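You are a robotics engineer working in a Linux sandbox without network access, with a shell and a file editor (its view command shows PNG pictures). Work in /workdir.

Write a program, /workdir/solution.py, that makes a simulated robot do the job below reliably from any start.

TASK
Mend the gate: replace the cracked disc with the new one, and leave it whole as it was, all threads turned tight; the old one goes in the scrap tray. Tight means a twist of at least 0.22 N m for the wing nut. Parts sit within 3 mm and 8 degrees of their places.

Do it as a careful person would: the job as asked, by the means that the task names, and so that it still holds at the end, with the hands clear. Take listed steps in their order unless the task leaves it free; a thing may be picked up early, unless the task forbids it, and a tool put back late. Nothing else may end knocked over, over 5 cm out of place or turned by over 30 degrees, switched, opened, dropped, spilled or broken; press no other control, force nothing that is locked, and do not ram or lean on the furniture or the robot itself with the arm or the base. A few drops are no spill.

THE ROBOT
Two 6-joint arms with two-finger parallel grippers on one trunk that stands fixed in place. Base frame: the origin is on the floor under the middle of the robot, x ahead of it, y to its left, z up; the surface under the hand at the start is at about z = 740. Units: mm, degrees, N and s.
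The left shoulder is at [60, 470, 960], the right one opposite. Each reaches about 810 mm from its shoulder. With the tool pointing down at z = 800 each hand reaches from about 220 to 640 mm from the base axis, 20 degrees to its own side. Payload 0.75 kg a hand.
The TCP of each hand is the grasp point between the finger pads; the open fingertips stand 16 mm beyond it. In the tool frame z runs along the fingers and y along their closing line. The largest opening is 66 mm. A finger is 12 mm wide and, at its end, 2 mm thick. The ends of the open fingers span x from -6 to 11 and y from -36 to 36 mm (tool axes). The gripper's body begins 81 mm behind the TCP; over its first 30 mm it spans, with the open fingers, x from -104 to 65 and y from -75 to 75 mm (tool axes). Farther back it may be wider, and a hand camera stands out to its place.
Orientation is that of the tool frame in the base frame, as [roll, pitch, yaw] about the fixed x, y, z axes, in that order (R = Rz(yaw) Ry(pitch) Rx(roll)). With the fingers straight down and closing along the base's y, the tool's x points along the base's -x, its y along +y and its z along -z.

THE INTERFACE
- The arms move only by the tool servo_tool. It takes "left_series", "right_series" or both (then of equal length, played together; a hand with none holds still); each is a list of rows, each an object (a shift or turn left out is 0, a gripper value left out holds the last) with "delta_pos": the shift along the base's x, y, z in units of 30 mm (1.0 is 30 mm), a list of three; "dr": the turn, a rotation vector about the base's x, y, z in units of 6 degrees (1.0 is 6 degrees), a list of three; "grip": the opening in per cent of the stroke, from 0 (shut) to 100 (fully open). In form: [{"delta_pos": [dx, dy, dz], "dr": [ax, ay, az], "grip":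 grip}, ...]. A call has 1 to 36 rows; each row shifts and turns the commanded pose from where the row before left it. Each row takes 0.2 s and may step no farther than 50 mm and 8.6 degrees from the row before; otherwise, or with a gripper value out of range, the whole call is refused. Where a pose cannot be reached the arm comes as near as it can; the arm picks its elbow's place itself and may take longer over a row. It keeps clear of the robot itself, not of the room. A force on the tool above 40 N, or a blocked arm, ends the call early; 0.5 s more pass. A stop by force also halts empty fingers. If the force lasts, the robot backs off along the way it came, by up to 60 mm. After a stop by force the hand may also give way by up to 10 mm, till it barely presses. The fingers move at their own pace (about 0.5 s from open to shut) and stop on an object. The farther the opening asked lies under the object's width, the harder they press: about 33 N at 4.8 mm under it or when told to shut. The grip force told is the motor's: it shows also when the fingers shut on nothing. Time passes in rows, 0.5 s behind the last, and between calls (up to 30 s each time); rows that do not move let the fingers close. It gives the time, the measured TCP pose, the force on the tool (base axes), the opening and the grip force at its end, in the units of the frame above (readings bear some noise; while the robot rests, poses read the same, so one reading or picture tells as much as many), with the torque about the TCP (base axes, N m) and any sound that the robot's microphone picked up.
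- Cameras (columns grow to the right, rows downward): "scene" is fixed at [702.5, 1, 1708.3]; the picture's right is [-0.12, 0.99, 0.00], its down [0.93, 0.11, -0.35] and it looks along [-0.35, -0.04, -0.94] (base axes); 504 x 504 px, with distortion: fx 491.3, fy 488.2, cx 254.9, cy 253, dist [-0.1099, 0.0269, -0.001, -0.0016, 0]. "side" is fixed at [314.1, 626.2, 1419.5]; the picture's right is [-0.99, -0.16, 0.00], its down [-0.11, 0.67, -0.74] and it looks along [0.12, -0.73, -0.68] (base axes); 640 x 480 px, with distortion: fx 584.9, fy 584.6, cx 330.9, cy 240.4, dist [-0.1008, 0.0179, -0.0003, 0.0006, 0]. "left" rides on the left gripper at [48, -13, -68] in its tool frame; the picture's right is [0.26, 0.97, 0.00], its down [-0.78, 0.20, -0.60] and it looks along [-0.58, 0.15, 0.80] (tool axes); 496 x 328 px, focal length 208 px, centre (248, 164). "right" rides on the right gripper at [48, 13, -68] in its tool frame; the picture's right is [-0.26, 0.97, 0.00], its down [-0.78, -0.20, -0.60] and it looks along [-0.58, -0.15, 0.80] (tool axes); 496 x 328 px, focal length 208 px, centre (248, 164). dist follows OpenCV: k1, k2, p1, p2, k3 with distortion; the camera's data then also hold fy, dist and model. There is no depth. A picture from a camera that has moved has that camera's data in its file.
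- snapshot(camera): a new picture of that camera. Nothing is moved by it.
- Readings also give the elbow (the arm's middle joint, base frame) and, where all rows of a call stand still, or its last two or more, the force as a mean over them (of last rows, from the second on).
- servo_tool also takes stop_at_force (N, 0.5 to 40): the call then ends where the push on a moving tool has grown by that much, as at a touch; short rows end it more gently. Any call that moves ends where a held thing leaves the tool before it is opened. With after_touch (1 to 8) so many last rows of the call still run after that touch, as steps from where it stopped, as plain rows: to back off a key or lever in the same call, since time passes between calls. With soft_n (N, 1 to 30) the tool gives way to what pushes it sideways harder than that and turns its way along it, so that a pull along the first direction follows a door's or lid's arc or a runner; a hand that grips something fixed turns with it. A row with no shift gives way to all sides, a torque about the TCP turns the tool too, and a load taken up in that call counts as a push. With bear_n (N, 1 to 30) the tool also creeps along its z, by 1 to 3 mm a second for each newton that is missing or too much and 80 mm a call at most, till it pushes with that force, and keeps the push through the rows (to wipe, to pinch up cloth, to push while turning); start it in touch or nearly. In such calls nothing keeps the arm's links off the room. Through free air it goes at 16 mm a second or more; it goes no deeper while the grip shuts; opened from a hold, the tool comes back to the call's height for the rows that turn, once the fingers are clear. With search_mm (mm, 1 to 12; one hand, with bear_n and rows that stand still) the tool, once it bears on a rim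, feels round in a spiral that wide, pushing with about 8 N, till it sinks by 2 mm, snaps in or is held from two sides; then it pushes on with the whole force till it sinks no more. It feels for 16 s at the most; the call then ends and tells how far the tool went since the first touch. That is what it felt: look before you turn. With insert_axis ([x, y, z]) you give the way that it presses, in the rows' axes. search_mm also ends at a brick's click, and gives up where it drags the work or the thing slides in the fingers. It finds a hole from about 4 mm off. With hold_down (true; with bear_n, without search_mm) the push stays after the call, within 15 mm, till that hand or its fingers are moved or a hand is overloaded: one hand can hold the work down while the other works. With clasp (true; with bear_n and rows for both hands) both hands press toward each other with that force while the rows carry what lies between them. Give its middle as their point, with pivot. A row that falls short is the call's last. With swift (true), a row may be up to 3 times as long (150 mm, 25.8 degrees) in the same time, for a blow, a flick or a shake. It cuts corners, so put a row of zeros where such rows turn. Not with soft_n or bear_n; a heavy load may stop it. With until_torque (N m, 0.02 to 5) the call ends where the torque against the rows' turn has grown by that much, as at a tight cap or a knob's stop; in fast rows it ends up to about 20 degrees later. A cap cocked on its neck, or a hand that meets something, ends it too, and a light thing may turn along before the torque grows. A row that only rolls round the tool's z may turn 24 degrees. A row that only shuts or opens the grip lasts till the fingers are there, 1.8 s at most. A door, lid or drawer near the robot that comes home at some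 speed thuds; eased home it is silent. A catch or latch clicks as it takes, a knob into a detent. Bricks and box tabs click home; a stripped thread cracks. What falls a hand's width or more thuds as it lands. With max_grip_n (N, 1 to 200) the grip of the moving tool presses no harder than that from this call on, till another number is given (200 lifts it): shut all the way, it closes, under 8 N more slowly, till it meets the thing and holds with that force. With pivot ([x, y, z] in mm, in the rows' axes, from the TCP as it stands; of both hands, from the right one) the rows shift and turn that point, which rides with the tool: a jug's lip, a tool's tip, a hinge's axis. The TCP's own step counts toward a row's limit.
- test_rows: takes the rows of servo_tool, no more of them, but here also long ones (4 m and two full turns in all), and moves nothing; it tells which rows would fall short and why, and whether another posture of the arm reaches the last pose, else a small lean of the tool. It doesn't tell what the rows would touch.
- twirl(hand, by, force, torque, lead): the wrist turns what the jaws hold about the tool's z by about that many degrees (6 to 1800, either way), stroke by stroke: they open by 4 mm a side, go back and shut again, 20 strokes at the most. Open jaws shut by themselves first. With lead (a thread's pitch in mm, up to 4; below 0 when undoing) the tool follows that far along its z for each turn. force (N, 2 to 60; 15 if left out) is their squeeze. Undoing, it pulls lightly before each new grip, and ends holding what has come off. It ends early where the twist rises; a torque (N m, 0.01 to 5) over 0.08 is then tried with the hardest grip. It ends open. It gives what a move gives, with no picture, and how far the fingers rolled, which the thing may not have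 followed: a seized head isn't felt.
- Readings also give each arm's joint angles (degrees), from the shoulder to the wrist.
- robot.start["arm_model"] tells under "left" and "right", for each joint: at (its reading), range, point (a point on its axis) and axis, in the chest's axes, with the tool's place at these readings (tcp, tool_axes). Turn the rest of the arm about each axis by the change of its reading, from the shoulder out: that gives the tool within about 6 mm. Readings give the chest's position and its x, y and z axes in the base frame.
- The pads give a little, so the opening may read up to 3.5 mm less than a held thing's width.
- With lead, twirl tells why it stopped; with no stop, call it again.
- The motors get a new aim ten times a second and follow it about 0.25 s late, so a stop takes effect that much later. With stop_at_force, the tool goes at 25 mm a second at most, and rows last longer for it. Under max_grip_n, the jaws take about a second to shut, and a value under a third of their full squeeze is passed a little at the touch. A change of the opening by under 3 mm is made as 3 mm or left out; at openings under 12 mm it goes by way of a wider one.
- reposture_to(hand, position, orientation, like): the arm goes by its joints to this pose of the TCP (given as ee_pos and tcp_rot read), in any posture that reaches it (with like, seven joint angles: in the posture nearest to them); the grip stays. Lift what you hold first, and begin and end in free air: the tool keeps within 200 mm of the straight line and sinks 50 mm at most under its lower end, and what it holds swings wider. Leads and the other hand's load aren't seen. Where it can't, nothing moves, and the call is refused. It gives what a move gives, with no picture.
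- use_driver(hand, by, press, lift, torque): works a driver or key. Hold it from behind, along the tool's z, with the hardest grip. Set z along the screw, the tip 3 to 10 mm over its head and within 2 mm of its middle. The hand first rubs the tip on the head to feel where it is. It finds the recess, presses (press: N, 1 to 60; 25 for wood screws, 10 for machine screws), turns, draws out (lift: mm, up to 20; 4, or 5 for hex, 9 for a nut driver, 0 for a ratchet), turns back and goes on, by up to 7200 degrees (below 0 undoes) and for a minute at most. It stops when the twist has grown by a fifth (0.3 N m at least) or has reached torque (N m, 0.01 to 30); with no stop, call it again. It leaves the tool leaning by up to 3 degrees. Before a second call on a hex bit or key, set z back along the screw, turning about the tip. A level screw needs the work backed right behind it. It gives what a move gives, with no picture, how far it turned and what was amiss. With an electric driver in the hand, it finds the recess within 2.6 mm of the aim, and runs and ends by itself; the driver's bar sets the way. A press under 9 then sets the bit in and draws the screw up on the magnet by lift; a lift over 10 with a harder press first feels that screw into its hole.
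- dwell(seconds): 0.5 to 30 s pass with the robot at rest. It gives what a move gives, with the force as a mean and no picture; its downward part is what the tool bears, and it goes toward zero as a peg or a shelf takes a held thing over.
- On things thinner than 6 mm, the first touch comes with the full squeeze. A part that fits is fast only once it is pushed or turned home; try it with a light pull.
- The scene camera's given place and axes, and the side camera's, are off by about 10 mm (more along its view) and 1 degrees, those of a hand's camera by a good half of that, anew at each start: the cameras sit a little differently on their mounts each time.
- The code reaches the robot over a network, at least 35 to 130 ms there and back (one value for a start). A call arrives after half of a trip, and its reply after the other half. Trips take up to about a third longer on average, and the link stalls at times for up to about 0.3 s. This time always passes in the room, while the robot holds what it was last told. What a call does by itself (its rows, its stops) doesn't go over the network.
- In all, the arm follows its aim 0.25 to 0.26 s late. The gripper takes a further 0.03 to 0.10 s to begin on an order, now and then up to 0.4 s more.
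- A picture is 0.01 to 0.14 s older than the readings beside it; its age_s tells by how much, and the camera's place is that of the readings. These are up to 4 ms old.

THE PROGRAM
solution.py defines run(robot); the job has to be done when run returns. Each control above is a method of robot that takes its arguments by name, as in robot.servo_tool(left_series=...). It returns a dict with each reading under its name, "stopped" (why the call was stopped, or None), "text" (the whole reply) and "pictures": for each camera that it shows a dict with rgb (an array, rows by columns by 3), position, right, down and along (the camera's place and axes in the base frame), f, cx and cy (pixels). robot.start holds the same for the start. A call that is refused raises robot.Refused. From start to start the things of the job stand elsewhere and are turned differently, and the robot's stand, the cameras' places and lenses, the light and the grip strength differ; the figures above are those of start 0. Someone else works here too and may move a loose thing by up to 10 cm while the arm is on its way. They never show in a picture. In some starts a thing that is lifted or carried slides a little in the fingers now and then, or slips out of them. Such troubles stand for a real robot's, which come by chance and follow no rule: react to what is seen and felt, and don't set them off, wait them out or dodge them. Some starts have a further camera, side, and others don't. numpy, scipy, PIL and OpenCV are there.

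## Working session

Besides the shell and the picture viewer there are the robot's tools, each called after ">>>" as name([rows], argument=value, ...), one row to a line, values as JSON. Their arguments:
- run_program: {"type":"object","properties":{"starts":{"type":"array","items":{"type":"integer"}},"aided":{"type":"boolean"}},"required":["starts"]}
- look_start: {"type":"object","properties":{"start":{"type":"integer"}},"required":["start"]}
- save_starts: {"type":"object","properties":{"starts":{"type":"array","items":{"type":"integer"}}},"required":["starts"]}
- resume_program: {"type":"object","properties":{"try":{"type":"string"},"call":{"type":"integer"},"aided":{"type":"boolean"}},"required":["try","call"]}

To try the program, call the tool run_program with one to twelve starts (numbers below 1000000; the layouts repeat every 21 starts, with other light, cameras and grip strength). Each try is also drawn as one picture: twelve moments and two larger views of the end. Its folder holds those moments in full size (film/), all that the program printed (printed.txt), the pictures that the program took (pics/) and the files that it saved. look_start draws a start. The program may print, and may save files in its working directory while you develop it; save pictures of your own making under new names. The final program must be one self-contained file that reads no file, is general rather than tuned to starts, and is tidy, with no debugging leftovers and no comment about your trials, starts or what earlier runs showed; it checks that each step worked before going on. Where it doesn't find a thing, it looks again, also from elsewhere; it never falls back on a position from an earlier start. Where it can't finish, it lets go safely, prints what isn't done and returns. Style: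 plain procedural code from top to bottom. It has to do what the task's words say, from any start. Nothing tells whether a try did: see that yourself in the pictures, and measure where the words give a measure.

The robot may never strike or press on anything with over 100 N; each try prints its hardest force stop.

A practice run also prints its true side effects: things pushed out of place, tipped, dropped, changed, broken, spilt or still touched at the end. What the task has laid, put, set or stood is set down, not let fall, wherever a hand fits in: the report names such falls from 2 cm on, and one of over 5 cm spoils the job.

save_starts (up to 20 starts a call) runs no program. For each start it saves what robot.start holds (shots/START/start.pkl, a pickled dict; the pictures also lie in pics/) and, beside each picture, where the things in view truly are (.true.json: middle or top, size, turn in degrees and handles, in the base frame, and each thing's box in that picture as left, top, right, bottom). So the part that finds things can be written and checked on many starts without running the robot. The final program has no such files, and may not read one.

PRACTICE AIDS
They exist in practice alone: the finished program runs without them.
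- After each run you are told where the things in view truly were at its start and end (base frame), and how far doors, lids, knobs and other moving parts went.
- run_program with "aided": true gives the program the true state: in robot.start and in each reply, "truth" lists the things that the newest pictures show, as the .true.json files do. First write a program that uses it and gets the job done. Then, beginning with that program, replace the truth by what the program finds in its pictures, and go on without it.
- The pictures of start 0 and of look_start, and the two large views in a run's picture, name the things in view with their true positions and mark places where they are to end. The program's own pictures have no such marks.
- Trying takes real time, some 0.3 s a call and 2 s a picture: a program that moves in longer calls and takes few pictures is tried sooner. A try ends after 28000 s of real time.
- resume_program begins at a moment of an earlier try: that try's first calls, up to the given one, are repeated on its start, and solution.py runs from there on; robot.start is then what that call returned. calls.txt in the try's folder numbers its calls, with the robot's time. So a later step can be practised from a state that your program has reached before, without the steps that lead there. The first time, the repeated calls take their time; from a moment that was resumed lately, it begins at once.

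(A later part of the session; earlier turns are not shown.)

```bash
cd /workdir && ls && ls runs | tail -30 && cat src/10_base.py
```

```text
mk.sh
pics
runs
shots
solution.py
src
src_bak1
src_bak2
src_bak3
start0
w
034_start40
034_start41
034_start42
034_start43
034_start44
034_start45
034_start46
034_start47
034_start48
034_start49
034_start50
034_start51
035_start43
035_start45
036_start45
037_start45
038_start45
039_start45
040_start45
040_start52
040_start53
040_start54
040_start55
040_start56
040_start57
040_start58
040_start60
040_start61
040_start62
040_start63
"""Replace the cracked entrance disc on the hive panel. Lengths are in mm, angles in degrees."""
from types import SimpleNamespace

import cv2
import numpy as np
from scipy.spatial.transform import Rotation

HANDS = ("left", "right")
JOINTS = [0, 1, 3, 4, 5, 6]
SHOULDER = np.eye(6)[1]
SAG = np.array([0.0, -1.46, -0.35, 0.0, 0.0, 0.0])  # of each joint, the shoulder's at 500 mm reach
PLAY = np.array([0.12, 1.2, 0.48, 0.13, 0.24, 0.15])  # half the dead band, likewise
STIFFNESS = np.array([1.5, 3.0, 2.5, 0.3, 0.6, 0.3])  # N m per degree
RANGE = np.array([[-170, -100, 15, -170, -100, -168], [170, 65.8, 175, 170, 120, 168]])  # that each joint is kept in
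TABLE_Z = 740.0
PANEL_Z = 757.0
STUD_TOP = 29.0  # above the panel
TIP = np.array([0.0, 0.0, 16.0])  # the end of the fingers, in the tool's frame
WRIST = np.array([0.0, 0.0, -200.0])
FINGER = ([(-1.4, -0.2, 16), (6.1, -0.2, 16), (8.3, 2, 16), (17, 20.5, -27), (17, 150, -27), (-40, 150, -60),
           (-29, 4, -60), (-12, -0.2, -14)],  # two outlines that cover a shut finger for the hand's camera
          [(-12, -0.2, -14), (20, 4.5, -39), (22.5, 4.5, -44), (21.5, 4.5, -48), (16, 4.5, -54), (-29, 4, -60)])
TIGHT = 0.33  # N m over the running twist, at which the nut is left
LEAST_QUALITY = 0.7  # the support by a picture's edges below which a shape does not count as seen
CELL = 4.0
MAP = np.dstack(np.meshgrid(np.arange(60, 900, CELL), np.arange(-700, 660, CELL), indexing="ij"))
S = SimpleNamespace()  # what is known; S.state holds the bend of both arms' joints and the panel's x, y and heading


class Trouble(Exception):
    """A step that could not be done."""


class Slipped(Exception):
    """The held part has left the fingers."""


# ---------------------------------------------------------------- frames

def frame(rotation=np.eye(3), place=(0, 0, 0)):
    pose = np.eye(4)
    pose[:3, :3], pose[:3, 3] = rotation, place
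    return pose


def frames(rotations, places):
    poses = np.tile(np.eye(4), (len(places), 1, 1))
    poses[:, :3, :3], poses[:, :3, 3] = rotations, places
    return poses


def rot(vector):
    return Rotation.from_rotvec(vector, degrees=True).as_matrix()


def flat(x, y, z, yaw=0.0):
    return frame(rot([0, 0, yaw]), (x, y, z))


def inv(pose):
    return np.linalg.inv(pose)


def carry(pose, points):
    return np.asarray(points, float) @ pose[:3, :3].T + pose[:3, 3]


def carry_all(poses, points):
    return points @ poses[:, :3, :3].transpose(0, 2, 1) + poses[:, None, :3, 3]


def raised(pose, height):
    return flat(0, 0, height) @ pose


def heading(pose):
    return np.degrees(np.arctan2(pose[..., 1, 0], pose[..., 0, 0]))


def wrap(angle, period=360.0):
    return (angle + period / 2) % period - period / 2


def offset(start, goal):
    """The shift and the turn that lead from one pose to another."""
    turn = Rotation.from_matrix(goal[:3, :3] @ start[:3, :3].T).as_rotvec(degrees=True)
    return np.r_[goal[:3, 3] - start[:3, 3], turn]


def nudge(step):
    return frame(rot(step[3:6]), step[:3])


def upright(x, y, z, yaw):
    """The tool pointing down, its camera side towards the heading yaw."""
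    return flat(x, y, z, yaw) @ frame(rot([180, 0, 0]))


# ---------------------------------------------------------------- arm model

def forward(arm, angles):
    """Tool pose and Jacobian (per degree) at these joint angles."""
    pose, axes, points = arm.chest, [], []
    for axis, point, turn, angle in zip(arm.axes, arm.points, arm.axes * (angles - arm.at)[:, None], angles):
        axes.append(pose[:3, :3] @ axis)
        points.append(carry(pose, point))
        spin = cv2.Rodrigues(np.radians(turn))[0]
        pose = pose @ frame(spin, point - spin @ point)
    pose = pose @ arm.tool
    return pose, np.vstack([np.radians(np.cross(axes, pose[:3, 3] - points)).T, np.transpose(axes)])


def solve(arm, pose, angles, point=TIP, kept=(), bounded=True):
    """Joint angles near the given ones that put the tool at the pose.

    The kept joints stay still and all within their range; where that hinders, the tool leans about the point."""
    weights = np.array([1, 1, 0.02 if 2 in kept else 1, 0.15, 0.15, 0.15, 1, 1, 0.1, 1, 1, 1])
    for _ in range(60):
        here, jacobian = forward(arm, angles)
        jacobian[:3] += np.cross(np.radians(jacobian[3:].T), here[:3, :3] @ point).T
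        excess = (np.clip(angles, *(RANGE + bend(arm))) - angles) if bounded else np.zeros(6)
        jacobian = np.vstack([jacobian, np.diag(excess != 0)]) * weights[:, None]
        jacobian[:, kept] = 0
        miss = np.r_[offset(here @ frame(place=point), pose @ frame(place=point)), excess]
        step = np.linalg.solve(jacobian.T @ jacobian + 1e-4 * np.eye(6), jacobian.T @ (miss * weights))
        angles = angles + step / max(1, np.abs(step).max() / 8)
        if np.abs(step).max() < 0.002:
            break
    return angles


def posture(arm, pose):
    """The elbow-up joint angles for a true tool pose."""
    facing = home(arm, pose)
    swivel, spin = wrap(np.array([180 - facing, heading(pose) - facing])) * arm.side
    return solve(arm, pose, np.array([swivel, 40, 70, 0, 70, spin]))


def home(arm, pose):
    """The tool's heading above this pose at which the wrist is not rolled."""
    return np.degrees(np.arctan2(*(arm.shoulder - pose[:3, 3])[1::-1]))


def read_pose(reply, hand):
    turn = Rotation.from_euler("xyz", reply[hand + "_tcp_rot"], degrees=True).as_matrix()
    return frame(turn, reply[hand + "_ee_pos"])


def make_arm(hand, start):
    model = start["arm_model"][hand]
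    axes = np.array(model["axis"], float)[JOINTS]
    arm = SimpleNamespace(
        hand=hand,
        side=1 if hand == "left" else -1,
        chest=frame(place=start["chest position"]),
        axes=axes / np.linalg.norm(axes, axis=1)[:, None],
        points=np.array(model["point"], float)[JOINTS],
        at=np.array(model["at"], float)[JOINTS],
        tool=frame(Rotation.from_matrix(np.transpose(model["tool_axes"])).as_matrix(), model["tcp"]),
        gap=start[hand + "_finger_gap"],
        part=None,
    )
    down = arm.axes[5] * np.sign(arm.axes[5] @ arm.tool[:3, 2])
    arm.tool[:3, :3] = rot(np.degrees(np.cross(arm.tool[:3, 2], down))) @ arm.tool[:3, :3]
    arm.tool[:3, 3] = arm.points[5] + down * (down @ (arm.tool[:3, 3] - arm.points[5]))
    arm.shoulder = carry(arm.chest, arm.points[1])
    arm.angles = solve(arm, read_pose(start, hand), arm.at, bounded=False)
    arm.aim = arm.angles.copy()
    arm.span = slice(0, 6) if hand == "left" else slice(6, 12)
    return arm


def bend(arm):
    """By how much the joints truly stand off their readings."""
    return S.state[arm.span]


def joints(arm):
    return arm.angles + bend(arm)


def tool(arm):
    return forward(arm, joints(arm))[0]


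def panel():
    """The panel's frame: at the foot of the stud, x towards the row of slots."""
    return flat(S.state[12], S.state[13], PANEL_Z, S.state[14])


def on_panel(pose):
    return inv(panel()) @ pose


# ---------------------------------------------------------------- motion

def note(reply):
    """Take in the readings of a reply."""
    S.reply = reply
    for arm in S.arms:
        angles = np.array(reply[arm.hand + "_joint angles"])[JOINTS]
        arm.angles = solve(arm, read_pose(reply, arm.hand), angles, bounded=False)
        arm.gap = reply[arm.hand + "_finger_gap"]
    return reply


def send(arm, rows, gap=None):
    """Play rows, the fingers going to a new opening meanwhile; False if the rows were cut short."""
    if gap is not None:
        rows[0]["grip"] = gap / 0.66
    for first in range(0, len(rows), 36):
        reply = note(S.robot.servo_tool(**{arm.hand + "_series": rows[first:first + 36]}))
        stopped = reply["stopped"] or "out of reach" in reply["text"]
        if stopped:
            swing_to(arm, tool(arm))
        if arm.part and arm.gap < arm.width / 2:
            raise Slipped
        if stopped:
            return False
    return True


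def rows_to(arm, aim):
    """Rows that take the commanded pose to these joint angles."""
    row = offset(forward(arm, arm.aim)[0], forward(arm, aim)[0])
    parts = int(max(np.linalg.norm(row[:3]) / 48, np.linalg.norm(row[3:]) / 8.4)) + 1
    arm.aim = aim
    return [{"delta_pos": list(row[:3] / 30 / parts), "dr": list(row[3:] / 6 / parts)} for _ in range(parts)]


def aim_for(arm, angles, lead):
    """The aim that holds a true posture; lead, -1 to 1 for each joint, is its place in the dead band."""
    load = np.ones(6)
    load[1] = np.hypot(*(carry(forward(arm, angles)[0], WRIST) - arm.shoulder)[:2]) / 500
    return angles - bend(arm) + (SAG + lead * PLAY) * load


def lead_now(arm):
    middle = aim_for(arm, joints(arm), 0)
    return (arm.aim - middle) / (aim_for(arm, joints(arm), 1) - middle)


def drive(arm, postures, gap=None, insist=1.0):
    """Run through true postures, leading each joint by its dead band, or by more if it has stuck."""
    rows, last, lead = [], joints(arm), np.clip(lead_now(arm), -insist, insist)
    for angles in postures:
        push = 12 * (angles - last) / np.minimum(PLAY * 2, 0.6)
        ahead = np.clip(lead + push, np.minimum(lead, -1), np.maximum(lead, 1))
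        if not rows and abs(ahead[1] - lead[1]) > 0.7:
            rows += rows_to(arm, aim_for(arm, last, ahead))
        rows += rows_to(arm, aim_for(arm, angles, ahead))
        last, lead = angles, ahead
    return send(arm, rows, gap)


def relax(arm, leads=(1, 0, 1, 1, 1, 1)):
    """Aim the shoulder at the middle of its dead band, where it does not creep; the others keep so much lead."""
    send(arm, rows_to(arm, aim_for(arm, joints(arm), np.clip(lead_now(arm), -1, 1) * leads)))


def swing_to(arm, goal):
    """Go by the joints to a pose in free air; this also tells the commanded pose anew."""
    aim = aim_for(arm, posture(arm, goal), 0)
    pose = forward(arm, aim)[0]
    note(S.robot.reposture_to(hand=arm.hand, position=list(pose[:3, 3]), like=list(np.insert(aim, 2, 0.0)),
                              orientation=list(Rotation.from_matrix(pose[:3, :3]).as_euler("xyz", degrees=True))))
    arm.aim = aim


def glide(arm, goal, point=TIP, pace=4.0, level=0.0, tilt=2.0, insist=1.0):
    """Take a point of the tool along a straight line to where the goal has it.

    The stiff shoulder is spared where that leaves the tool within tilt; a height within level is let be."""
    start, mark = tool(arm), frame(place=point)
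    shift, turn = np.split(offset(start @ mark, goal @ mark), 2)
    count = int(max(np.linalg.norm(shift) / pace, np.linalg.norm(turn) / 8)) + 1
    marks = [frame(rot(share * turn) @ start[:3, :3], carry(start, point) + share * shift)
             for share in np.arange(1, count + 1) / count]
    for kept in ((1, 2), (1,), ())[int(abs(shift[2]) >= level):]:
        postures = [joints(arm)]
        for pose in marks:
            postures.append(solve(arm, pose @ inv(mark), postures[-1], point, kept))
            miss = offset(forward(arm, postures[-1])[0] @ mark, pose)
            if kept and (np.linalg.norm(miss[:2]) > 0.5 or np.linalg.norm(miss[3:]) > tilt):
                break
        else:
            break
    drive(arm, postures[1:] + postures[-1:] * (not kept), insist=insist)
    if not kept:
        relax(arm)


def settle(arm, goal, point=TIP, within=0.7, level=2.0, tries=12):
    """Glide until the point is at its place: sideways within so many mm, in height within level."""
    for attempt in range(tries):
        miss = carry(goal, point) - carry(tool(arm), point)
        ease = 1 + attempt / tries
        if np.hypot(*miss[:2]) < within * ease and abs(miss[2]) < level * ease:
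            return True
        glide(arm, goal, point, level=level, insist=2.0 if attempt else 1.0)
    return False


def press(arm, force):
    """Aim the joints so that the tool pushes straight down with about this force."""
    extra = np.degrees(forward(arm, joints(arm))[1][2]) * -force / 1000 / STIFFNESS
    step = (aim_for(arm, joints(arm), np.clip(8 * extra / PLAY, -1, 1)) + extra - arm.aim) / 4
    return send(arm, sum((rows_to(arm, arm.aim + step) for _ in range(4)), []))


def roll(arm, by, pace=23.0):
    """Turn the hand about its own axis, anticlockwise seen from above."""
    count = int(abs(by) / pace) + 1
    axis = -forward(arm, arm.aim)[0][:3, 2]
    arm.aim = arm.aim + np.eye(6)[5] * by * arm.side
    return send(arm, [{"dr": list(axis * by / count / 6)}] * count)


def grip(arm, gap):
    """Set the opening. The panel may be pushed about a little by whatever the fingers do."""
    S.doubt[12:, 12:] += np.diag([2.0, 2.0, 1.5]) ** 2
    send(arm, [{}], gap)
```

```bash
cd /workdir && cat src/40_steps.py
```

```text
# ---------------------------------------------------------------- finding things again

def find_panel(arm):
    """Measure the panel from above and then from near by, and set the survey's map right by it."""
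    for turn in (0, -50, 50, None, 0, -50):
        if turn is None:
            survey([])
            continue
        go = swing_to if tool(arm)[2, 3] > 950 else travel
        go(arm, viewpoint(arm, carry(panel(), (81, 0, 0)), 140, turn))
        S.active = arm
        if not watch(arm, (20, 20, 45))["sighted"]:
            continue
        travel(arm, viewpoint(arm, carry(panel(), (70, 0, 0)), 80, -70), None if arm.part else 30)
        if watch(arm, (0, 5, 15))["sighted"]:
            break
    else:
        raise Trouble("the hand's camera does not show the panel")
    if np.linalg.norm(panel()[:2, 3] - S.origin) > 35:
        S.origin = panel()[:2, 3]
    if S.board is not None:
        S.skew, S.board = panel() @ inv(S.board), None
        for thing in S.surveyed:
            thing.pose = S.skew @ thing.pose


def call(arm):
    """Let this arm work while the other stays aside."""
    if S.active is not arm:
        if S.active:
            retire(S.active)
        find_panel(arm)


def scan(arm, thing, picture):
    """The best fit of a thing on the stud or within 12 cm of its last place, apart from the other things."""
    best, most, step = None, 0.8, max(thing.radius * 0.8, 24)
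    others = [other for other in S.parts if other is not thing and not on_stud(other)]
    guesses = [(carry(panel(), (0, 0, thing.seat)), [2, 2, 8])]
    for shift in np.mgrid[-120:121:step, -120:121:step, :1].reshape(3, -1).T:
        place = thing.pose[:3, 3] + shift
        guesses.append(((*place[:2], PANEL_Z if beyond_panel(place) < 0 else TABLE_Z), [0.6 * step, 0.6 * step, 4]))
    for place, reach in guesses:
        seen = inv(camera(arm)) @ flat(*place, heading(thing.pose))
        if seen[2, 3] < 30 or np.any(np.abs(project(picture, seen, (0, 0, 0)) - [248, 164]) > [260, 176]):
            continue
        pose, quality = fit_shape(picture, seen, thing.shape, reach + [0, 0, thing.period / 2], count=1200)
        pose = camera(arm) @ pose
        if quality > most and all(np.linalg.norm((pose - other.pose)[:2, 3]) > 12 for other in others):
            best, most = pose, quality
    return best


def search(arm, thing):
    """Look for a thing that is not where it was, from several sides and then with the fixed cameras."""
    views = [(0, 0, 70, -60), (0, 0, 110, 0), (0, 0, 110, -120), (0, 0, 110, 110), (0, 0, 150, 50)]
    if thing.radius < 30:
        views += [(x, y, 80, -30) for x, y in ((-60, -60), (-60, 60), (60, 60), (60, -60))]
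    for x, y, height, turn in views:
        travel(arm, viewpoint(arm, thing.pose[:3, 3] + [x, y, 0], height, turn))
        pose = scan(arm, thing, watch(arm, (0, 5, 20, 45)))
        if pose is not None:
            thing.pose = pose
            return
    if thing is not S.new_disc:
        raise Trouble("the " + thing.name + " is not to be found")
    survey([thing])
    call(arm)


def watch_panel(arm):
    """Measure the panel from where the hand is; if it has gone, find it and give None."""
    picture = watch(arm, (0, 5, 12))
    if picture["sighted"]:
        return picture
    find_panel(arm)
    return None


# ---------------------------------------------------------------- handling a part

def carried(arm):
    return tool(arm) @ arm.held


def on_stud(part):
    return np.hypot(*on_panel(part.pose)[:2, 3]) < 6


def seated(part):
    """Whether a part sits on the stud at its height, and the disc with its gate over the entrance."""
    pose = on_panel(part.pose)
    return on_stud(part) and abs(pose[2, 3] - part.seat) < 3.5 and (part.period < 360 or abs(heading(pose)) < 5)


def is_elsewhere(part, expected):
    shift, turn = np.split(offset(expected, part.pose), 2)
    return np.linalg.norm(shift[:2]) > 8 or abs(turn[2]) > 22


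def lift(arm, height):
    """Raise the tool straight up by at least so much."""
    goal = raised(tool(arm), height + 1.5)
    for attempt in range(5):
        glide(arm, goal, pace=4.0 if arm.part else 6.0, insist=2.0 if attempt else 1.0)
        if tool(arm)[2, 3] > goal[2, 3] - 4:
            return
    raise Trouble("the hand does not rise")


def take(arm, part, grasp):
    """Go down on a part, looking at it on the way, and close the fingers on it; False if that did not work."""
    for height, within in ((part.top - part.pinch[2] + 8, 2.0), (0, 1.0), (0, 1.0), (0, 1.0)):
        expected = part.pose
        settle(arm, raised(part.pose @ grasp.pose, height), within=within, level=4.0 if height else 1.5)
        if not spot(arm, part, watch(arm)) and height or is_elsewhere(part, expected):
            return False
        miss = np.abs(carry(part.pose @ grasp.pose, TIP) - carry(tool(arm), TIP)).max()
        if miss < 1.7:
            break
    if miss > 4:
        return False
    grip(arm, 0)
    if not grasp.width - 5 < arm.gap < grasp.width + 1.5:
        grip(arm, grasp.width + 16)
        return False
    arm.part, arm.width, arm.held = part, grasp.width, inv(tool(arm)) @ part.pose
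    arm.held[1, 3] -= carry(arm.held, part.pinch)[1]
    return True


def release(arm, height):
    """Let go of the held part, which comes to rest at this height."""
    pose = carried(arm)
    arm.part.pose, arm.part = flat(*pose[:2, 3], height, heading(pose)), None
    grip(arm, arm.width + 16)


def draw_off(arm):
    """Draw the held part up off the stud; if the panel comes along, put it back and give False.

    The nut may still hang in its thread, so it is only drawn off with the panel in view."""
    part = arm.part
    watch(arm)
    for _ in range(8):
        before, angles, height = on_panel(carried(arm)), arm.angles, tool(arm)[2, 3]
        if before[2, 3] > STUD_TOP + 3:
            return True
        rise, state, doubt = 7.0 if before[2, 3] < part.seat + 7 else 11.0, S.state, S.doubt.copy()
        settle(arm, *hole_to(arm, (0, 0), before[2, 3] + rise, heading(before)), within=3.0, level=3.0, tries=4)
        if not watch(arm)["sighted"] and part is S.nut or tool(arm)[2, 3] < height + 2:
            shift_panel(state)
            S.doubt = doubt
            drive(arm, [joints(arm) + (angles - arm.angles) * share for share in (0.25, 0.5, 0.75, 1, 1)])
            break
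    release(arm, PANEL_Z + part.seat)
    part.pose[:2, 3], part.bound = panel()[:2, 3], True
    return False


def set_down(arm, pose):
    """Lower the held part onto its place and let go."""
    settle(arm, raised(pose, 9) @ inv(arm.held), arm.held[:3, 3], within=3.0, level=4.0)
    watch(arm)
    idle = S.reply[arm.hand + "_wrist_force"][2]
    for attempt in range(4):
        glide(arm, raised(pose, -2.5) @ inv(arm.held), arm.held[:3, 3], insist=2.0 if attempt else 1.0)
        if carried(arm)[2, 3] < pose[2, 3] + 1.2 or S.reply[arm.hand + "_wrist_force"][2] > idle + 6:
            break
    release(arm, pose[2, 3])


def put_down(arm, pose):
    """Carry the held part to a free place and set it down there."""
    pose = on_panel(pose)
    travel(arm, raised(panel() @ pose, 20) @ inv(arm.held))
    watch(arm)
    set_down(arm, panel() @ pose)


def park(arm):
    """Set the held part down wherever that is easiest."""
    places, costs = free_places(arm.part, relief(arm.part))
    place = choose(arm, places, costs + np.linalg.norm(places[:, :3, 3] - carried(arm)[:3, 3], axis=1) / 100)
    if place is None:
        raise Trouble("there is no place for the " + arm.part.name)
    put_down(arm, place)


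def tray_goals():
    return np.array([flat(*S.tray.pose[:2, 3], TABLE_Z + 4, yaw) for yaw in range(0, 360, 15)])


def lay_in_tray(arm, end):
    """Set the held part down in the tray; if that is gone or out of reach, somewhere else for the time being."""
    for turn in (-90, 0, 90, -45, 45):
        travel(arm, raised(end, 45) @ inv(arm.held))
        found = spot_tray(arm, watch(arm))
        if found and np.linalg.norm((S.tray.pose - end)[:2, 3]) < 9:
            set_down(arm, flat(*S.tray.pose[:2, 3], TABLE_Z + 4, heading(end)))
            return
        if not found:
            travel(arm, viewpoint(arm, S.tray.pose[:3, 3], 110, turn))
            found = spot_tray(arm, watch(arm))
        end = choose(arm, tray_goals(), 0)
        if end is None:
            break
    park(arm)
    if not found:
        survey([S.tray])


def hole(arm):
    """Where the foot of the held part's hole is, in the panel's frame."""
    return on_panel(carried(arm))[:3, 3]


def hole_to(arm, place, height, yaw):
    """The tool's pose that puts the held part's hole there, and that hole in the tool's frame."""
    return panel() @ flat(*place, height, yaw) @ inv(arm.held), arm.held[:3, 3]


def sinking(arm):
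    """How the held part's hole moves over the panel when the shoulder alone goes down by a degree."""
    return on_panel(forward(arm, joints(arm) + SHOULDER)[0] @ arm.held)[:3, 3] - hole(arm)


def approach(arm, height):
    """The place at this height from which the shoulder alone takes the held part's hole onto the stud."""
    way = sinking(arm)
    return way[:2] / way[2] * (height - STUD_TOP + 1)


def astray(arm):
    return np.linalg.norm(hole(arm)[:2] - approach(arm, hole(arm)[2]))


def is_threaded(arm):
    return hole(arm)[2] < STUD_TOP - 2.4 and np.hypot(*hole(arm)[:2]) < 2


def line_up(arm, yaw):
    """Hold the part just above the stud's top, ready to be lowered by the shoulder; False if it does not get there."""
    for attempt in range(7):
        if hole(arm)[2] > STUD_TOP + 25 or np.hypot(*hole(arm)[:2]) > 10:
            travel(arm, hole_to(arm, (0, 0), STUD_TOP + 12, yaw)[0])
        else:
            for step in range(12):
                level = abs(hole(arm)[2] - STUD_TOP - 4.5) < 3
                if level and astray(arm) < 0.4 + 0.04 * step or is_threaded(arm):
                    break
                height = hole(arm)[2] if level else STUD_TOP + 4.5
                glide(arm, *hole_to(arm, approach(arm, height), height, yaw), level=2.0, tilt=2.5,
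                      insist=2.0 if step else 1.0)
            relax(arm, 0)
        if watch_panel(arm) and hole(arm)[2] < STUD_TOP + 8:
            if astray(arm) < 0.6 + 0.1 * attempt or is_threaded(arm):
                return True
    return False


def slide_down(arm, yaw):
    """Slide the held part down the stud to its seat; False if it rests on the stud's top or has come off it.

    The shoulder alone makes the first move, since one joint keeps to its path however much it lags."""
    seat, held, stalls = arm.part.seat, arm.held.copy(), 0
    by = (STUD_TOP - 6.5 - hole(arm)[2]) / sinking(arm)[2]
    drive(arm, [joints(arm) + SHOULDER * by * share for share in np.linspace(0.2, 1, 5)])
    watch(arm)
    while hole(arm)[2] > seat + 1.5 and stalls < 3:
        place, height = hole(arm)[:2], hole(arm)[2]
        if height < STUD_TOP - 2:
            glide(arm, *hole_to(arm, (0, 0), max(height - 10, seat - 2 - stalls), yaw), pace=3.0, insist=1.5)
        elif np.hypot(*place) < 2.5:
            glide(arm, *hole_to(arm, -0.3 * place, height, yaw), pace=0.7, level=2.0, tilt=4.0, insist=2.0)
        else:
            return False
        watch(arm)
        stalls += hole(arm)[2] > height - 1.5
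    if arm.part is S.nut and np.linalg.norm(offset(held, arm.held)[:3]) > 2:
        return False
    return is_threaded(arm) and hole(arm)[2] < seat + 6


def thread_on(arm, end):
    """Bring the held part's hole over the stud, slide it down to its seat and let go."""
    part, yaw = arm.part, heading(on_panel(end))
    for _ in range(6):
        if not line_up(arm, yaw):
            continue
        if slide_down(arm, yaw):
            relax(arm)
            release(arm, PANEL_Z + part.seat)
            part.pose[:2, 3] = panel()[:2, 3]
            return
        if not draw_off(arm):
            return
    park(arm)


def draw_nearer(disc):
    """Slide a disc that lies too far off over the table, with the shut fingers in its gate or on its face."""
    arm = nearest_arm(disc.pose)
    call(arm)
    for height in (45, 12):
        places = carry(disc.pose, [(-24, 0, 0)] + [rot([0, 0, angle]) @ [26, 0, 3] for angle in range(70, 291, 20)])
        distances = np.linalg.norm(places - arm.shoulder, axis=1)
        place = places[0 if distances[0] < distances.min() + 20 else distances.argmin()]
        pose = upright(*place, home(arm, disc.pose)) @ frame(rot([0, -35, 0])) @ frame(place=-TIP - [6, 0, 0])
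        travel(arm, raised(pose, height + 10), 20)
        expected = disc.pose
        if not spot(arm, disc, watch(arm), 14, 20):
            search(arm, disc)
        if is_elsewhere(disc, expected):
            return
    pose, pull = disc.pose @ inv(expected) @ pose, rot([0, 0, home(arm, disc.pose)]) @ [55, 0, 0]
    grip(arm, 0)
    settle(arm, raised(pose, 9), within=2.0, level=3.0)
    path = [(0, 0, height) for height in range(4, -13, -3)] + list(np.linspace(0, pull, 21) - [0, 0, 12])
    drive(arm, [solve(arm, frame(place=shift) @ pose, joints(arm)) for shift in path])
    lift(arm, 30)
    grip(arm, 27)
    disc.pose = frame(place=pull * 0.85) @ disc.pose


def make_trip(part, goals, finals, deliver=None):
    """Plan one trip with a part and make it, as far as that works. deliver puts the part at one of its goals."""
    trip = plan(part, goals, finals, deliver is not None)
    if part is S.new_disc and beyond_panel(part.pose[:3, 3]) > 0 and (trip is None or trip.cost > 18 + 4 * S.pulls):
        S.pulls += 1
        draw_nearer(part)
        return
    if trip is None:
        raise Trouble("no arm can take the " + part.name + " where it has to go")
    if trip.arm is not S.active:
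        call(trip.arm)
        return
    arm, part.pose, end = trip.arm, trip.start, on_panel(trip.end)
    travel(arm, raised(part.pose @ trip.grasp.pose, part.top + 28), trip.grasp.width + 16)
    picture = watch(arm)
    expected = part.pose
    if not spot(arm, part, picture, 14, 20):
        search(arm, part)
        return
    if is_elsewhere(part, expected):
        return
    if not take(arm, part, trip.grasp):
        trip.grasp.cost += 1.5
        return
    try:
        if on_stud(part) and not draw_off(arm):
            return
        (deliver if trip.final else put_down)(arm, panel() @ end)
    except Slipped:
        part.pose, arm.part = carried(arm), None
        lift(arm, 25)
        grip(arm, 30)
        search(arm, part)
        return
    if S.active is arm:
        lift(arm, part.top + 6)
        if not spot(arm, part, watch(arm), 6, 20, 2.5):
            search(arm, part)


# ---------------------------------------------------------------- the wing nut's thread

def wrist_roll(arm):
    return wrap(heading(tool(arm)) - home(arm, panel()))


def twist(arm):
    return S.reply[arm.hand + "_ft_torque"][2]


def over_stud(arm, height, turn):
    return upright(*carry(panel(), (0, 0, height)), home(arm, panel()) + turn) @ frame(place=-TIP)


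def grip_nut(arm, sense):
    """Look at the nut and take it by its hub, wound back for a stroke: sense is 1 to undo it, -1 to do it up."""
    nut = S.nut
    for attempt, view in enumerate((-90, -50, -130, -90, -10, 40, -90)):
        if np.hypot(*carry(on_panel(tool(arm)), TIP)[:2]) > 6 or arm.gap < 40:
            travel(arm, over_stud(arm, 56, view), 46)
        else:
            lift(arm, max(on_panel(nut.pose)[2, 3] + 8 - carry(on_panel(tool(arm)), TIP)[2], 3))
            roll(arm, view - wrist_roll(arm))
        picture, least = watch_panel(arm), LEAST_QUALITY - 0.03 * attempt
        if not picture or not (spot(arm, nut, picture, 2, 35, 2) or spot(arm, nut, picture, 2, 90, 5, least)):
            continue
        height = np.clip(on_panel(nut.pose)[2, 3] + 0.5, 19, nut.seat)
        nut.pose = panel() @ flat(0, 0, height, heading(on_panel(nut.pose)))
        turn = wrap(heading(nut.pose) - home(arm, panel()) + 62 * sense, 180) - 50 * sense
        tip = carry(on_panel(tool(arm)), TIP)
        if tip[2] > height + 20 or np.hypot(*tip[:2]) > 4:
            settle(arm, over_stud(arm, min(tip[2], height + 22), view), within=1.5, level=4.0)
            watch(arm)
        roll(arm, turn - wrist_roll(arm))
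        settle(arm, over_stud(arm, height + 3.3, turn), within=1.5)
        grip(arm, 0)
        if 10 < arm.gap < 15:
            return
        grip(arm, 46)
    raise Trouble("the fingers get no hold on the wing nut")


def leave_nut(arm, sense):
    """Let go of the nut after a stroke; a panel that has crept is first drawn back to its place by it."""
    relax(arm, 0)
    height, start, creep = on_panel(S.nut.pose)[2, 3] + 0.5 * sense, tool(arm), panel()[:2, 3] - S.origin
    if np.linalg.norm(creep) > 9 and height < 23.5:
        settle(arm, flat(*-creep, 0) @ start, within=3.0, level=3.0, tries=3)
        relax(arm, 0)
        shift_panel(S.state + np.r_[np.zeros(12), (carry(tool(arm), TIP) - carry(start, TIP))[:2], 0])
    grip(arm, 46)
    S.nut.pose = panel() @ flat(0, 0, height, heading(on_panel(tool(arm))) - 20 * sense)


def undo_nut(arm):
    """Turn the nut anticlockwise out of its thread, bearing on it so that the panel stays put.

    At the thread's end a nut that has caught again is freed by a short turn inwards.
    The last stroke no longer bears on it and leaves its wings along the panel."""
    strokes = 2 + round(2 * max(S.nut.seat - on_panel(S.nut.pose)[2, 3], 0))
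    for stroke in range(strokes):
        grip_nut(arm, 1)
        height, end = on_panel(S.nut.pose)[2, 3], 90
        low = height < 21 and stroke < 2
        press(arm, 9 if low else 3)
        if low:
            roll(arm, 60, 8)
        elif stroke >= strokes - 2 or height > 24.6:
            roll(arm, -24)
        if stroke == strokes - 1:
            roll(arm, 50)
            relax(arm, 0)
            end = min(wrap(heading(panel()) - home(arm, panel()) - 110, 180) + 110, 155)
        roll(arm, end - wrist_roll(arm))
        leave_nut(arm, 1)
    S.nut.bound = False


def do_up_nut(arm):
    """Run the nut down and turn it on until the twist is well over what is asked."""
    running, firm, S.nut.bound = [], 0, True
    for _ in range(26):
        grip_nut(arm, -1)
        near, last = on_panel(S.nut.pose)[2, 3] < 20.5, 0.0
        press(arm, 10 if firm else 5 if near else 3)
        while wrist_roll(arm) > (-150 if firm else -82) and firm < 14:
            roll(arm, -8 if firm else -15 if near else -30, 16)
            load = twist(arm) - (np.median(running) if len(running) > 4 else 0.1)
            if firm and min(load, last) > TIGHT:
                leave_nut(arm, -1)
                return
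            if firm:
                firm += 1
            elif load > 0.15 and on_panel(S.nut.pose)[2, 3] < 22:
                press(arm, 10)
                firm = 1
            else:
                running.append(twist(arm))
            last = load
        leave_nut(arm, -1)
        if firm >= 14:
            break
    raise Trouble("the wing nut does not tighten")


def gate_is_whole(arm):
    """Look whether the nut is down and the disc is still in its place."""
    for attempt, view in enumerate((-90, -45, -130, 0, 50, -90)):
        travel(arm, over_stud(arm, 56, view), 46)
        picture, least = watch_panel(arm), LEAST_QUALITY - 0.04 * attempt
        if picture and spot(arm, S.nut, picture, 2, 90, 5, least) and spot(arm, S.new_disc, picture, 2, 30):
            if seated(S.new_disc) and on_panel(S.nut.pose)[2, 3] < 21.5:
                return True
    return False
```

```bash
cd /workdir && cat src/50_job.py src/x_common.py mk.sh
```

```text
# ---------------------------------------------------------------- the job

def seat_goals(part):
    return (panel() @ flat(0, 0, part.seat, 38 * (part is S.nut)))[None]


def put_aside(part):
    """Take a part off the stud and lay it down within reach."""
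    for _ in range(8):
        if not on_stud(part):
            return
        if part is S.nut and part.bound:
            call(nearest_arm(panel()))
            undo_nut(S.active)
        make_trip(part, seat_goals(part), part.grasps[:3])
    raise Trouble("the " + part.name + " does not come off the stud")


def scrap(part):
    """Lay a part in the tray."""
    for _ in range(14):
        if np.abs((inv(S.tray.pose) @ part.pose)[:2, 3]).max() < 23:
            return
        make_trip(part, tray_goals(), [grasp for grasp in part.grasps if abs(grasp.lean) < 30], lay_in_tray)
    raise Trouble("the " + part.name + " does not get into the tray")


def put_on(part):
    """Put a part on the stud."""
    for _ in range(14):
        if seated(part):
            return
        make_trip(part, seat_goals(part), part.grasps[:3], thread_on)
    raise Trouble("the " + part.name + " does not get onto the stud")


def prepare(robot):
    """Set up the arms and the things, and find where they are."""
    S.robot, S.active, S.parts, S.origin, S.pulls = robot, None, [], np.zeros(2), 0
    S.arms = [make_arm(hand, robot.start) for hand in HANDS]
    S.state, S.doubt = np.zeros(15), np.zeros((15, 15))
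    for arm in S.arms:
        spread = inv(forward(arm, arm.angles)[1]) * [3, 3, 2, 2.2, 2.2, 2.5]
        S.doubt[arm.span, arm.span] = spread @ spread.T
        arm.mount = find_mount(arm, robot.start["pictures"][arm.hand])
    S.nut = make_thing("wing nut", nut_shape(), 180, (0, 0, 2), 14, 25)
    S.spacer = make_thing("spacer", spacer_shape(), 0, (0, 0, 5), 18, 3)
    S.old_disc = make_thing("cracked disc", disc_shape(), 360, (28, 0, 6), 11)
    S.new_disc = make_thing("new disc", disc_shape(), 360, (28, 0, 6), 11)
    S.tray = make_thing("scrap tray", tray_shape(), 90)
    survey([S.new_disc, S.tray])
    S.old_disc.pose, S.spacer.pose, S.nut.pose = (raised(panel(), height) for height in (0, 3, 19))
    S.parts = [S.nut, S.spacer, S.old_disc, S.new_disc]
    for part in S.parts:
        part.grasps = [make_grasp(part, way, lean) for way in ((180, 0, 90, 270) if part.period == 360 else (180,))
                       for lean in (0, 12, -12, 24, -24, 34, -34, 43, -43)]


def mend(todo):
    """Do the steps, striking each off the list; a gate that is not right at the end is taken apart once more."""
    for _ in range(2):
        put_aside(S.nut)
        put_aside(S.spacer)
        scrap(S.old_disc)
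        todo.discard("the cracked disc is not in the tray")
        put_on(S.new_disc)
        todo.discard("the new disc is not fitted")
        put_on(S.spacer)
        put_on(S.nut)
        call(nearest_arm(panel()))
        do_up_nut(S.active)
        if gate_is_whole(S.active):
            todo.clear()
            return
    raise Trouble("the parts do not sit as they should")


def withdraw(arm):
    """Set down whatever the hand still holds, if need be right where it is, and put the arm aside."""
    try:
        if arm.part:
            park(arm)
    except Trouble:
        place = carried(arm)[:3, 3]
        set_down(arm, flat(*place[:2], relief(arm.part)[cells(place)], heading(carried(arm))))
    except Slipped:
        arm.part = None
    if arm.gap < 20:
        grip(arm, 34)
    retire(arm)


def run(robot):
    todo = {"the cracked disc is not in the tray", "the new disc is not fitted", "the gate is not closed and tight"}
    try:
        prepare(robot)
        mend(todo)
    except (Trouble, robot.Refused) as trouble:
        print("Stopped:", trouble)
    for arm in S.arms:
        try:
            withdraw(arm)
        except (Trouble, Slipped, robot.Refused):
            todo.add("the " + arm.hand + " hand is not put aside")
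    print("Not done: " + "; ".join(sorted(todo)) if todo else "The gate is mended.")


import sys, pickle, functools, traceback
np.set_printoptions(precision=2,suppress=True,linewidth=200,sign=' ',floatmode='fixed')
LOG=[]; TRACE=open('trace.txt','w'); S.T={}; NCALL=[0]
LINES=[]
def say(*a): print(*a,file=TRACE,flush=True); LINES.append(' '.join(map(str,a)))
def truths(r): return {t['name']:t for t in r.get('truth',[])}
def f1(v): return '['+' '.join('%.1f'%x for x in v)+']'
def pz(P): return f1(np.r_[P[:3,3],heading(P),np.degrees(np.arccos(min(1,abs(P[2,2]))))])
def extra(r):
    return ' '.join(l for l in r['text'].split('\n') if not l.startswith(('left_','right_','chest','time_s')) and 'allow' not in l and 'stops so far' not in l and l.strip())[:200]
def tell(tag,arm):
    r=S.reply; h=arm.hand
    say('%4.0f #%d %-9s'%(r['time_s'],NCALL[0],tag),h[0],f1(carry(inv(panel())@tool(arm),TIP)),'tilt',f1(np.degrees(tool(arm)[:2,2])),'yaw %.0f'%heading(inv(panel())@tool(arm)),'gap',arm.gap,'Fz',r[h+'_wrist_force'][2],'Tz',r[h+'_ft_torque'][2],
        ('part '+pz(on_panel(carried(arm)))) if arm.part else '')
DEPTH=[0]
def traced(name):
    fn=globals()[name]
    @functools.wraps(fn)
    def w(arm,*a,**k):
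        DEPTH[0]+=1
        try: out=fn(arm,*a,**k)
        finally: DEPTH[0]-=1
        if DEPTH[0]==0: tell(name+('!' if out is False else ''),arm)
        return out
    globals()[name]=w
for n in ('swing_to','travel','glide','settle','press','roll','grip','lift'): traced(n)
def headed(name):
    fn=globals()[name]
    def w(*a,**k):
        say('==',name,*[getattr(x,'hand',None) or getattr(x,'name','') for x in a if isinstance(x,SimpleNamespace)])
        try: out=fn(*a,**k)
        except Slipped: say('==!! SLIP in',name); raise
        if out is False: say('==!',name,'False')
        return out
    globals()[name]=w
for n in ('survey','find_panel','search','take','draw_off','set_down','thread_on','make_trip','undo_nut','do_up_nut','lay_in_tray','park','line_up','slide_down','gate_is_whole','put_aside','scrap','put_on','draw_nearer'): headed(n)
S.fit=None; S.quality=0; S.info=None; S.qs=[0,0]
_fit_edges=fit_edges
def fit_edges(*a,**k):
    out=_fit_edges(*a,**k); S.fit=out[1:]; return out
_fit_shape=fit_shape
def fit_shape(*a,**k):
    out=_fit_shape(*a,**k); S.qs.append(out[1]); return out
_twist=twist
def twist(arm):
    S.loads=getattr(S,'loads',[])+[(S.reply['time_s'],_twist(arm))]; return _twist(arm)
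_note=note
def note(r):
    if r.get('stopped') or extra(r): say('   >>> ',r.get('stopped'),'|',extra(r))
    return _note(r)
_plan=plan
def plan(part,*a):
    t=_plan(part,*a)
    if t is None: say('   plan None'); return t
    say('   plan',t.arm.hand,'way %.0f lean %d cost %.1f'%(heading(t.grasp.pose),t.grasp.lean,t.cost),pz(on_panel(t.start)),'->',pz(on_panel(t.end)),t.final); return t
def look(arm):
    r=S.robot.snapshot(camera=arm.hand); picture=dict(r['pictures'][arm.hand]); picture["clear"]=clear_view(arm,picture,arm.gap)
    S.T=truths(r)
    LOG.append(dict(tag='',pic=dict(picture,clear=picture['clear'].astype(np.uint8),rgb=cv2.imencode('.png',picture['rgb'])[1]),cam=camera(arm),tool=tool(arm),panel=panel(),truth=S.T,hand=arm.hand,gap=arm.gap,mount=arm.mount,held=arm.held.copy() if arm.part else None,part=arm.part.name if arm.part else None,poses={t.name:t.pose for t in S.parts+[S.tray]}))
    LOG[-1]['pic']['clear']=cv2.imencode('.png',LOG[-1]['pic']['clear'])[1]
    return picture
def tr(n):
    T=S.T
    if n not in T: return ''
    t=T[n]
    if 'nuc end panel' in T and n!='nuc end panel':
        p=T['nuc end panel']; c=carry(inv(flat(*p['centre'][:2],757,p['yaw'])@flat(-81,0,0)),[*t['centre'][:2],t['foot_top_z'][0]])
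        return 'T %.0f %.0f %.0f y%d t%d'%(*c,wrap(t['yaw']-p['yaw']),t['tilt'])
    return 'TW %d %d %d y%d t%d'%(*t['centre'][:2],t['foot_top_z'][0],t['yaw'],t['tilt'])
_watch=watch
def watch(arm,*a):
    p=_watch(arm,*a); LOG[-1].update(cam=camera(arm),tool=tool(arm),panel=panel())
    say('       watch',len(LOG)-1,'+' if p['sighted'] else 'NO',S.fit,f1(np.r_[carry(panel(),(81,0,0))[:2],S.state[14]]),tr('nuc end panel'),*(('q%.2f/%.2f'%tuple(S.qs[-2:]),'at',pz(on_panel(carried(arm))),tr(arm.part.name)) if arm.part else ()))
    return p
_spot=spot
def spot(arm,part,picture,*a,**k):
    n=len(S.qs); ok=_spot(arm,part,picture,*a,**k); say('       spot',part.name,'q%.2f'%max(S.qs[n:]),'' if ok else 'FAIL',pz(on_panel(part.pose) if 'nuc end panel' in S.T else part.pose),tr(part.name)); return ok
_scan=scan
def scan(arm,thing,picture):
    n=len(S.qs); P=_scan(arm,thing,picture); say('       scan',thing.name,'q%.2f'%max(S.qs[n:]+[0]),'None' if P is None else pz(on_panel(P) if 'nuc end panel' in S.T else P),tr(thing.name)); return P
_spot_tray=spot_tray
def spot_tray(arm,picture):
    ok=_spot_tray(arm,picture); say('       spot tray','' if ok else 'FAIL',pz(S.tray.pose),tr('scrap tray')); return ok
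_mend=mend
def mend(todo):
    try: _mend(todo)
    except Trouble: say(traceback.format_exc()); raise
_run=run
DR=[]; _drive=drive
def drive(arm,postures,gap=None,insist=1.0):
    a0=joints(arm); l0=lead_now(arm); out=_drive(arm,postures,gap,insist)
    DR.append(dict(hand=arm.hand,a0=a0,l0=l0,goal=postures[-1],n=len(postures),a1=joints(arm),aim=arm.aim+bend(arm),lead=lead_now(arm),F=S.reply[arm.hand+'_wrist_force'],load=np.hypot(*(carry(tool(arm),WRIST)-arm.shoulder)[:2])/500,call=NCALL[0],caller=sys._getframe(1).f_code.co_name,part=arm.part and arm.part.name,t=S.reply['time_s']))
    return out
EK=[]; _update=update_state; _grip=grip
def update_state(arm,seen,slide):
    EK.append(dict(hand=arm.hand,angles=arm.angles.copy(),seen=seen,slide=slide,T=S.T.get('nuc end panel'),state=S.state.copy(),fit=S.fit,part=bool(arm.part),n=len(LOG)-1,info=S.info)); return _update(arm,seen,slide)
def grip(arm,gap):
    EK.append(dict(grip=gap,hand=arm.hand,tip=carry(on_panel(tool(arm)),TIP))); return _grip(arm,gap)
class Counting:
    def __init__(s,r): s.r=r; s.start=r.start; s.Refused=r.Refused
    def __getattr__(s,n):
        def f(**k):
            NCALL[0]+=1
            return getattr(s.r,n)(**k)
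        return f
def run(robot):
    try: _run(Counting(robot))
    except Exception as e: say(traceback.format_exc()); print('FAILED',repr(e),'t=%.0f'%S.reply['time_s'])
    finally:
        print(*['%s=%d'%(k.strip('= '),n) for k,n in ((k,sum(k in l for l in LINES)) for k in ('== make_trip','== search','SLIP','FAIL','== survey','== find_panel','>>>','take False','draw_off False','== line_up','== park')) if n],f1(10*np.array(list(dict(getattr(S,'loads',[])).values())[-4:])))
        pickle.dump(LOG,open('log.pkl','wb')); pickle.dump(DR,open('dr.pkl','wb')); pickle.dump((EK,S.arms[0].__dict__|dict(part=0),S.arms[1].__dict__|dict(part=0)),open('ek.pkl','wb'))
#!/bin/bash
cd /workdir; cat src/[0-9]*.py src/x_common.py src/$1.py > solution.py
```

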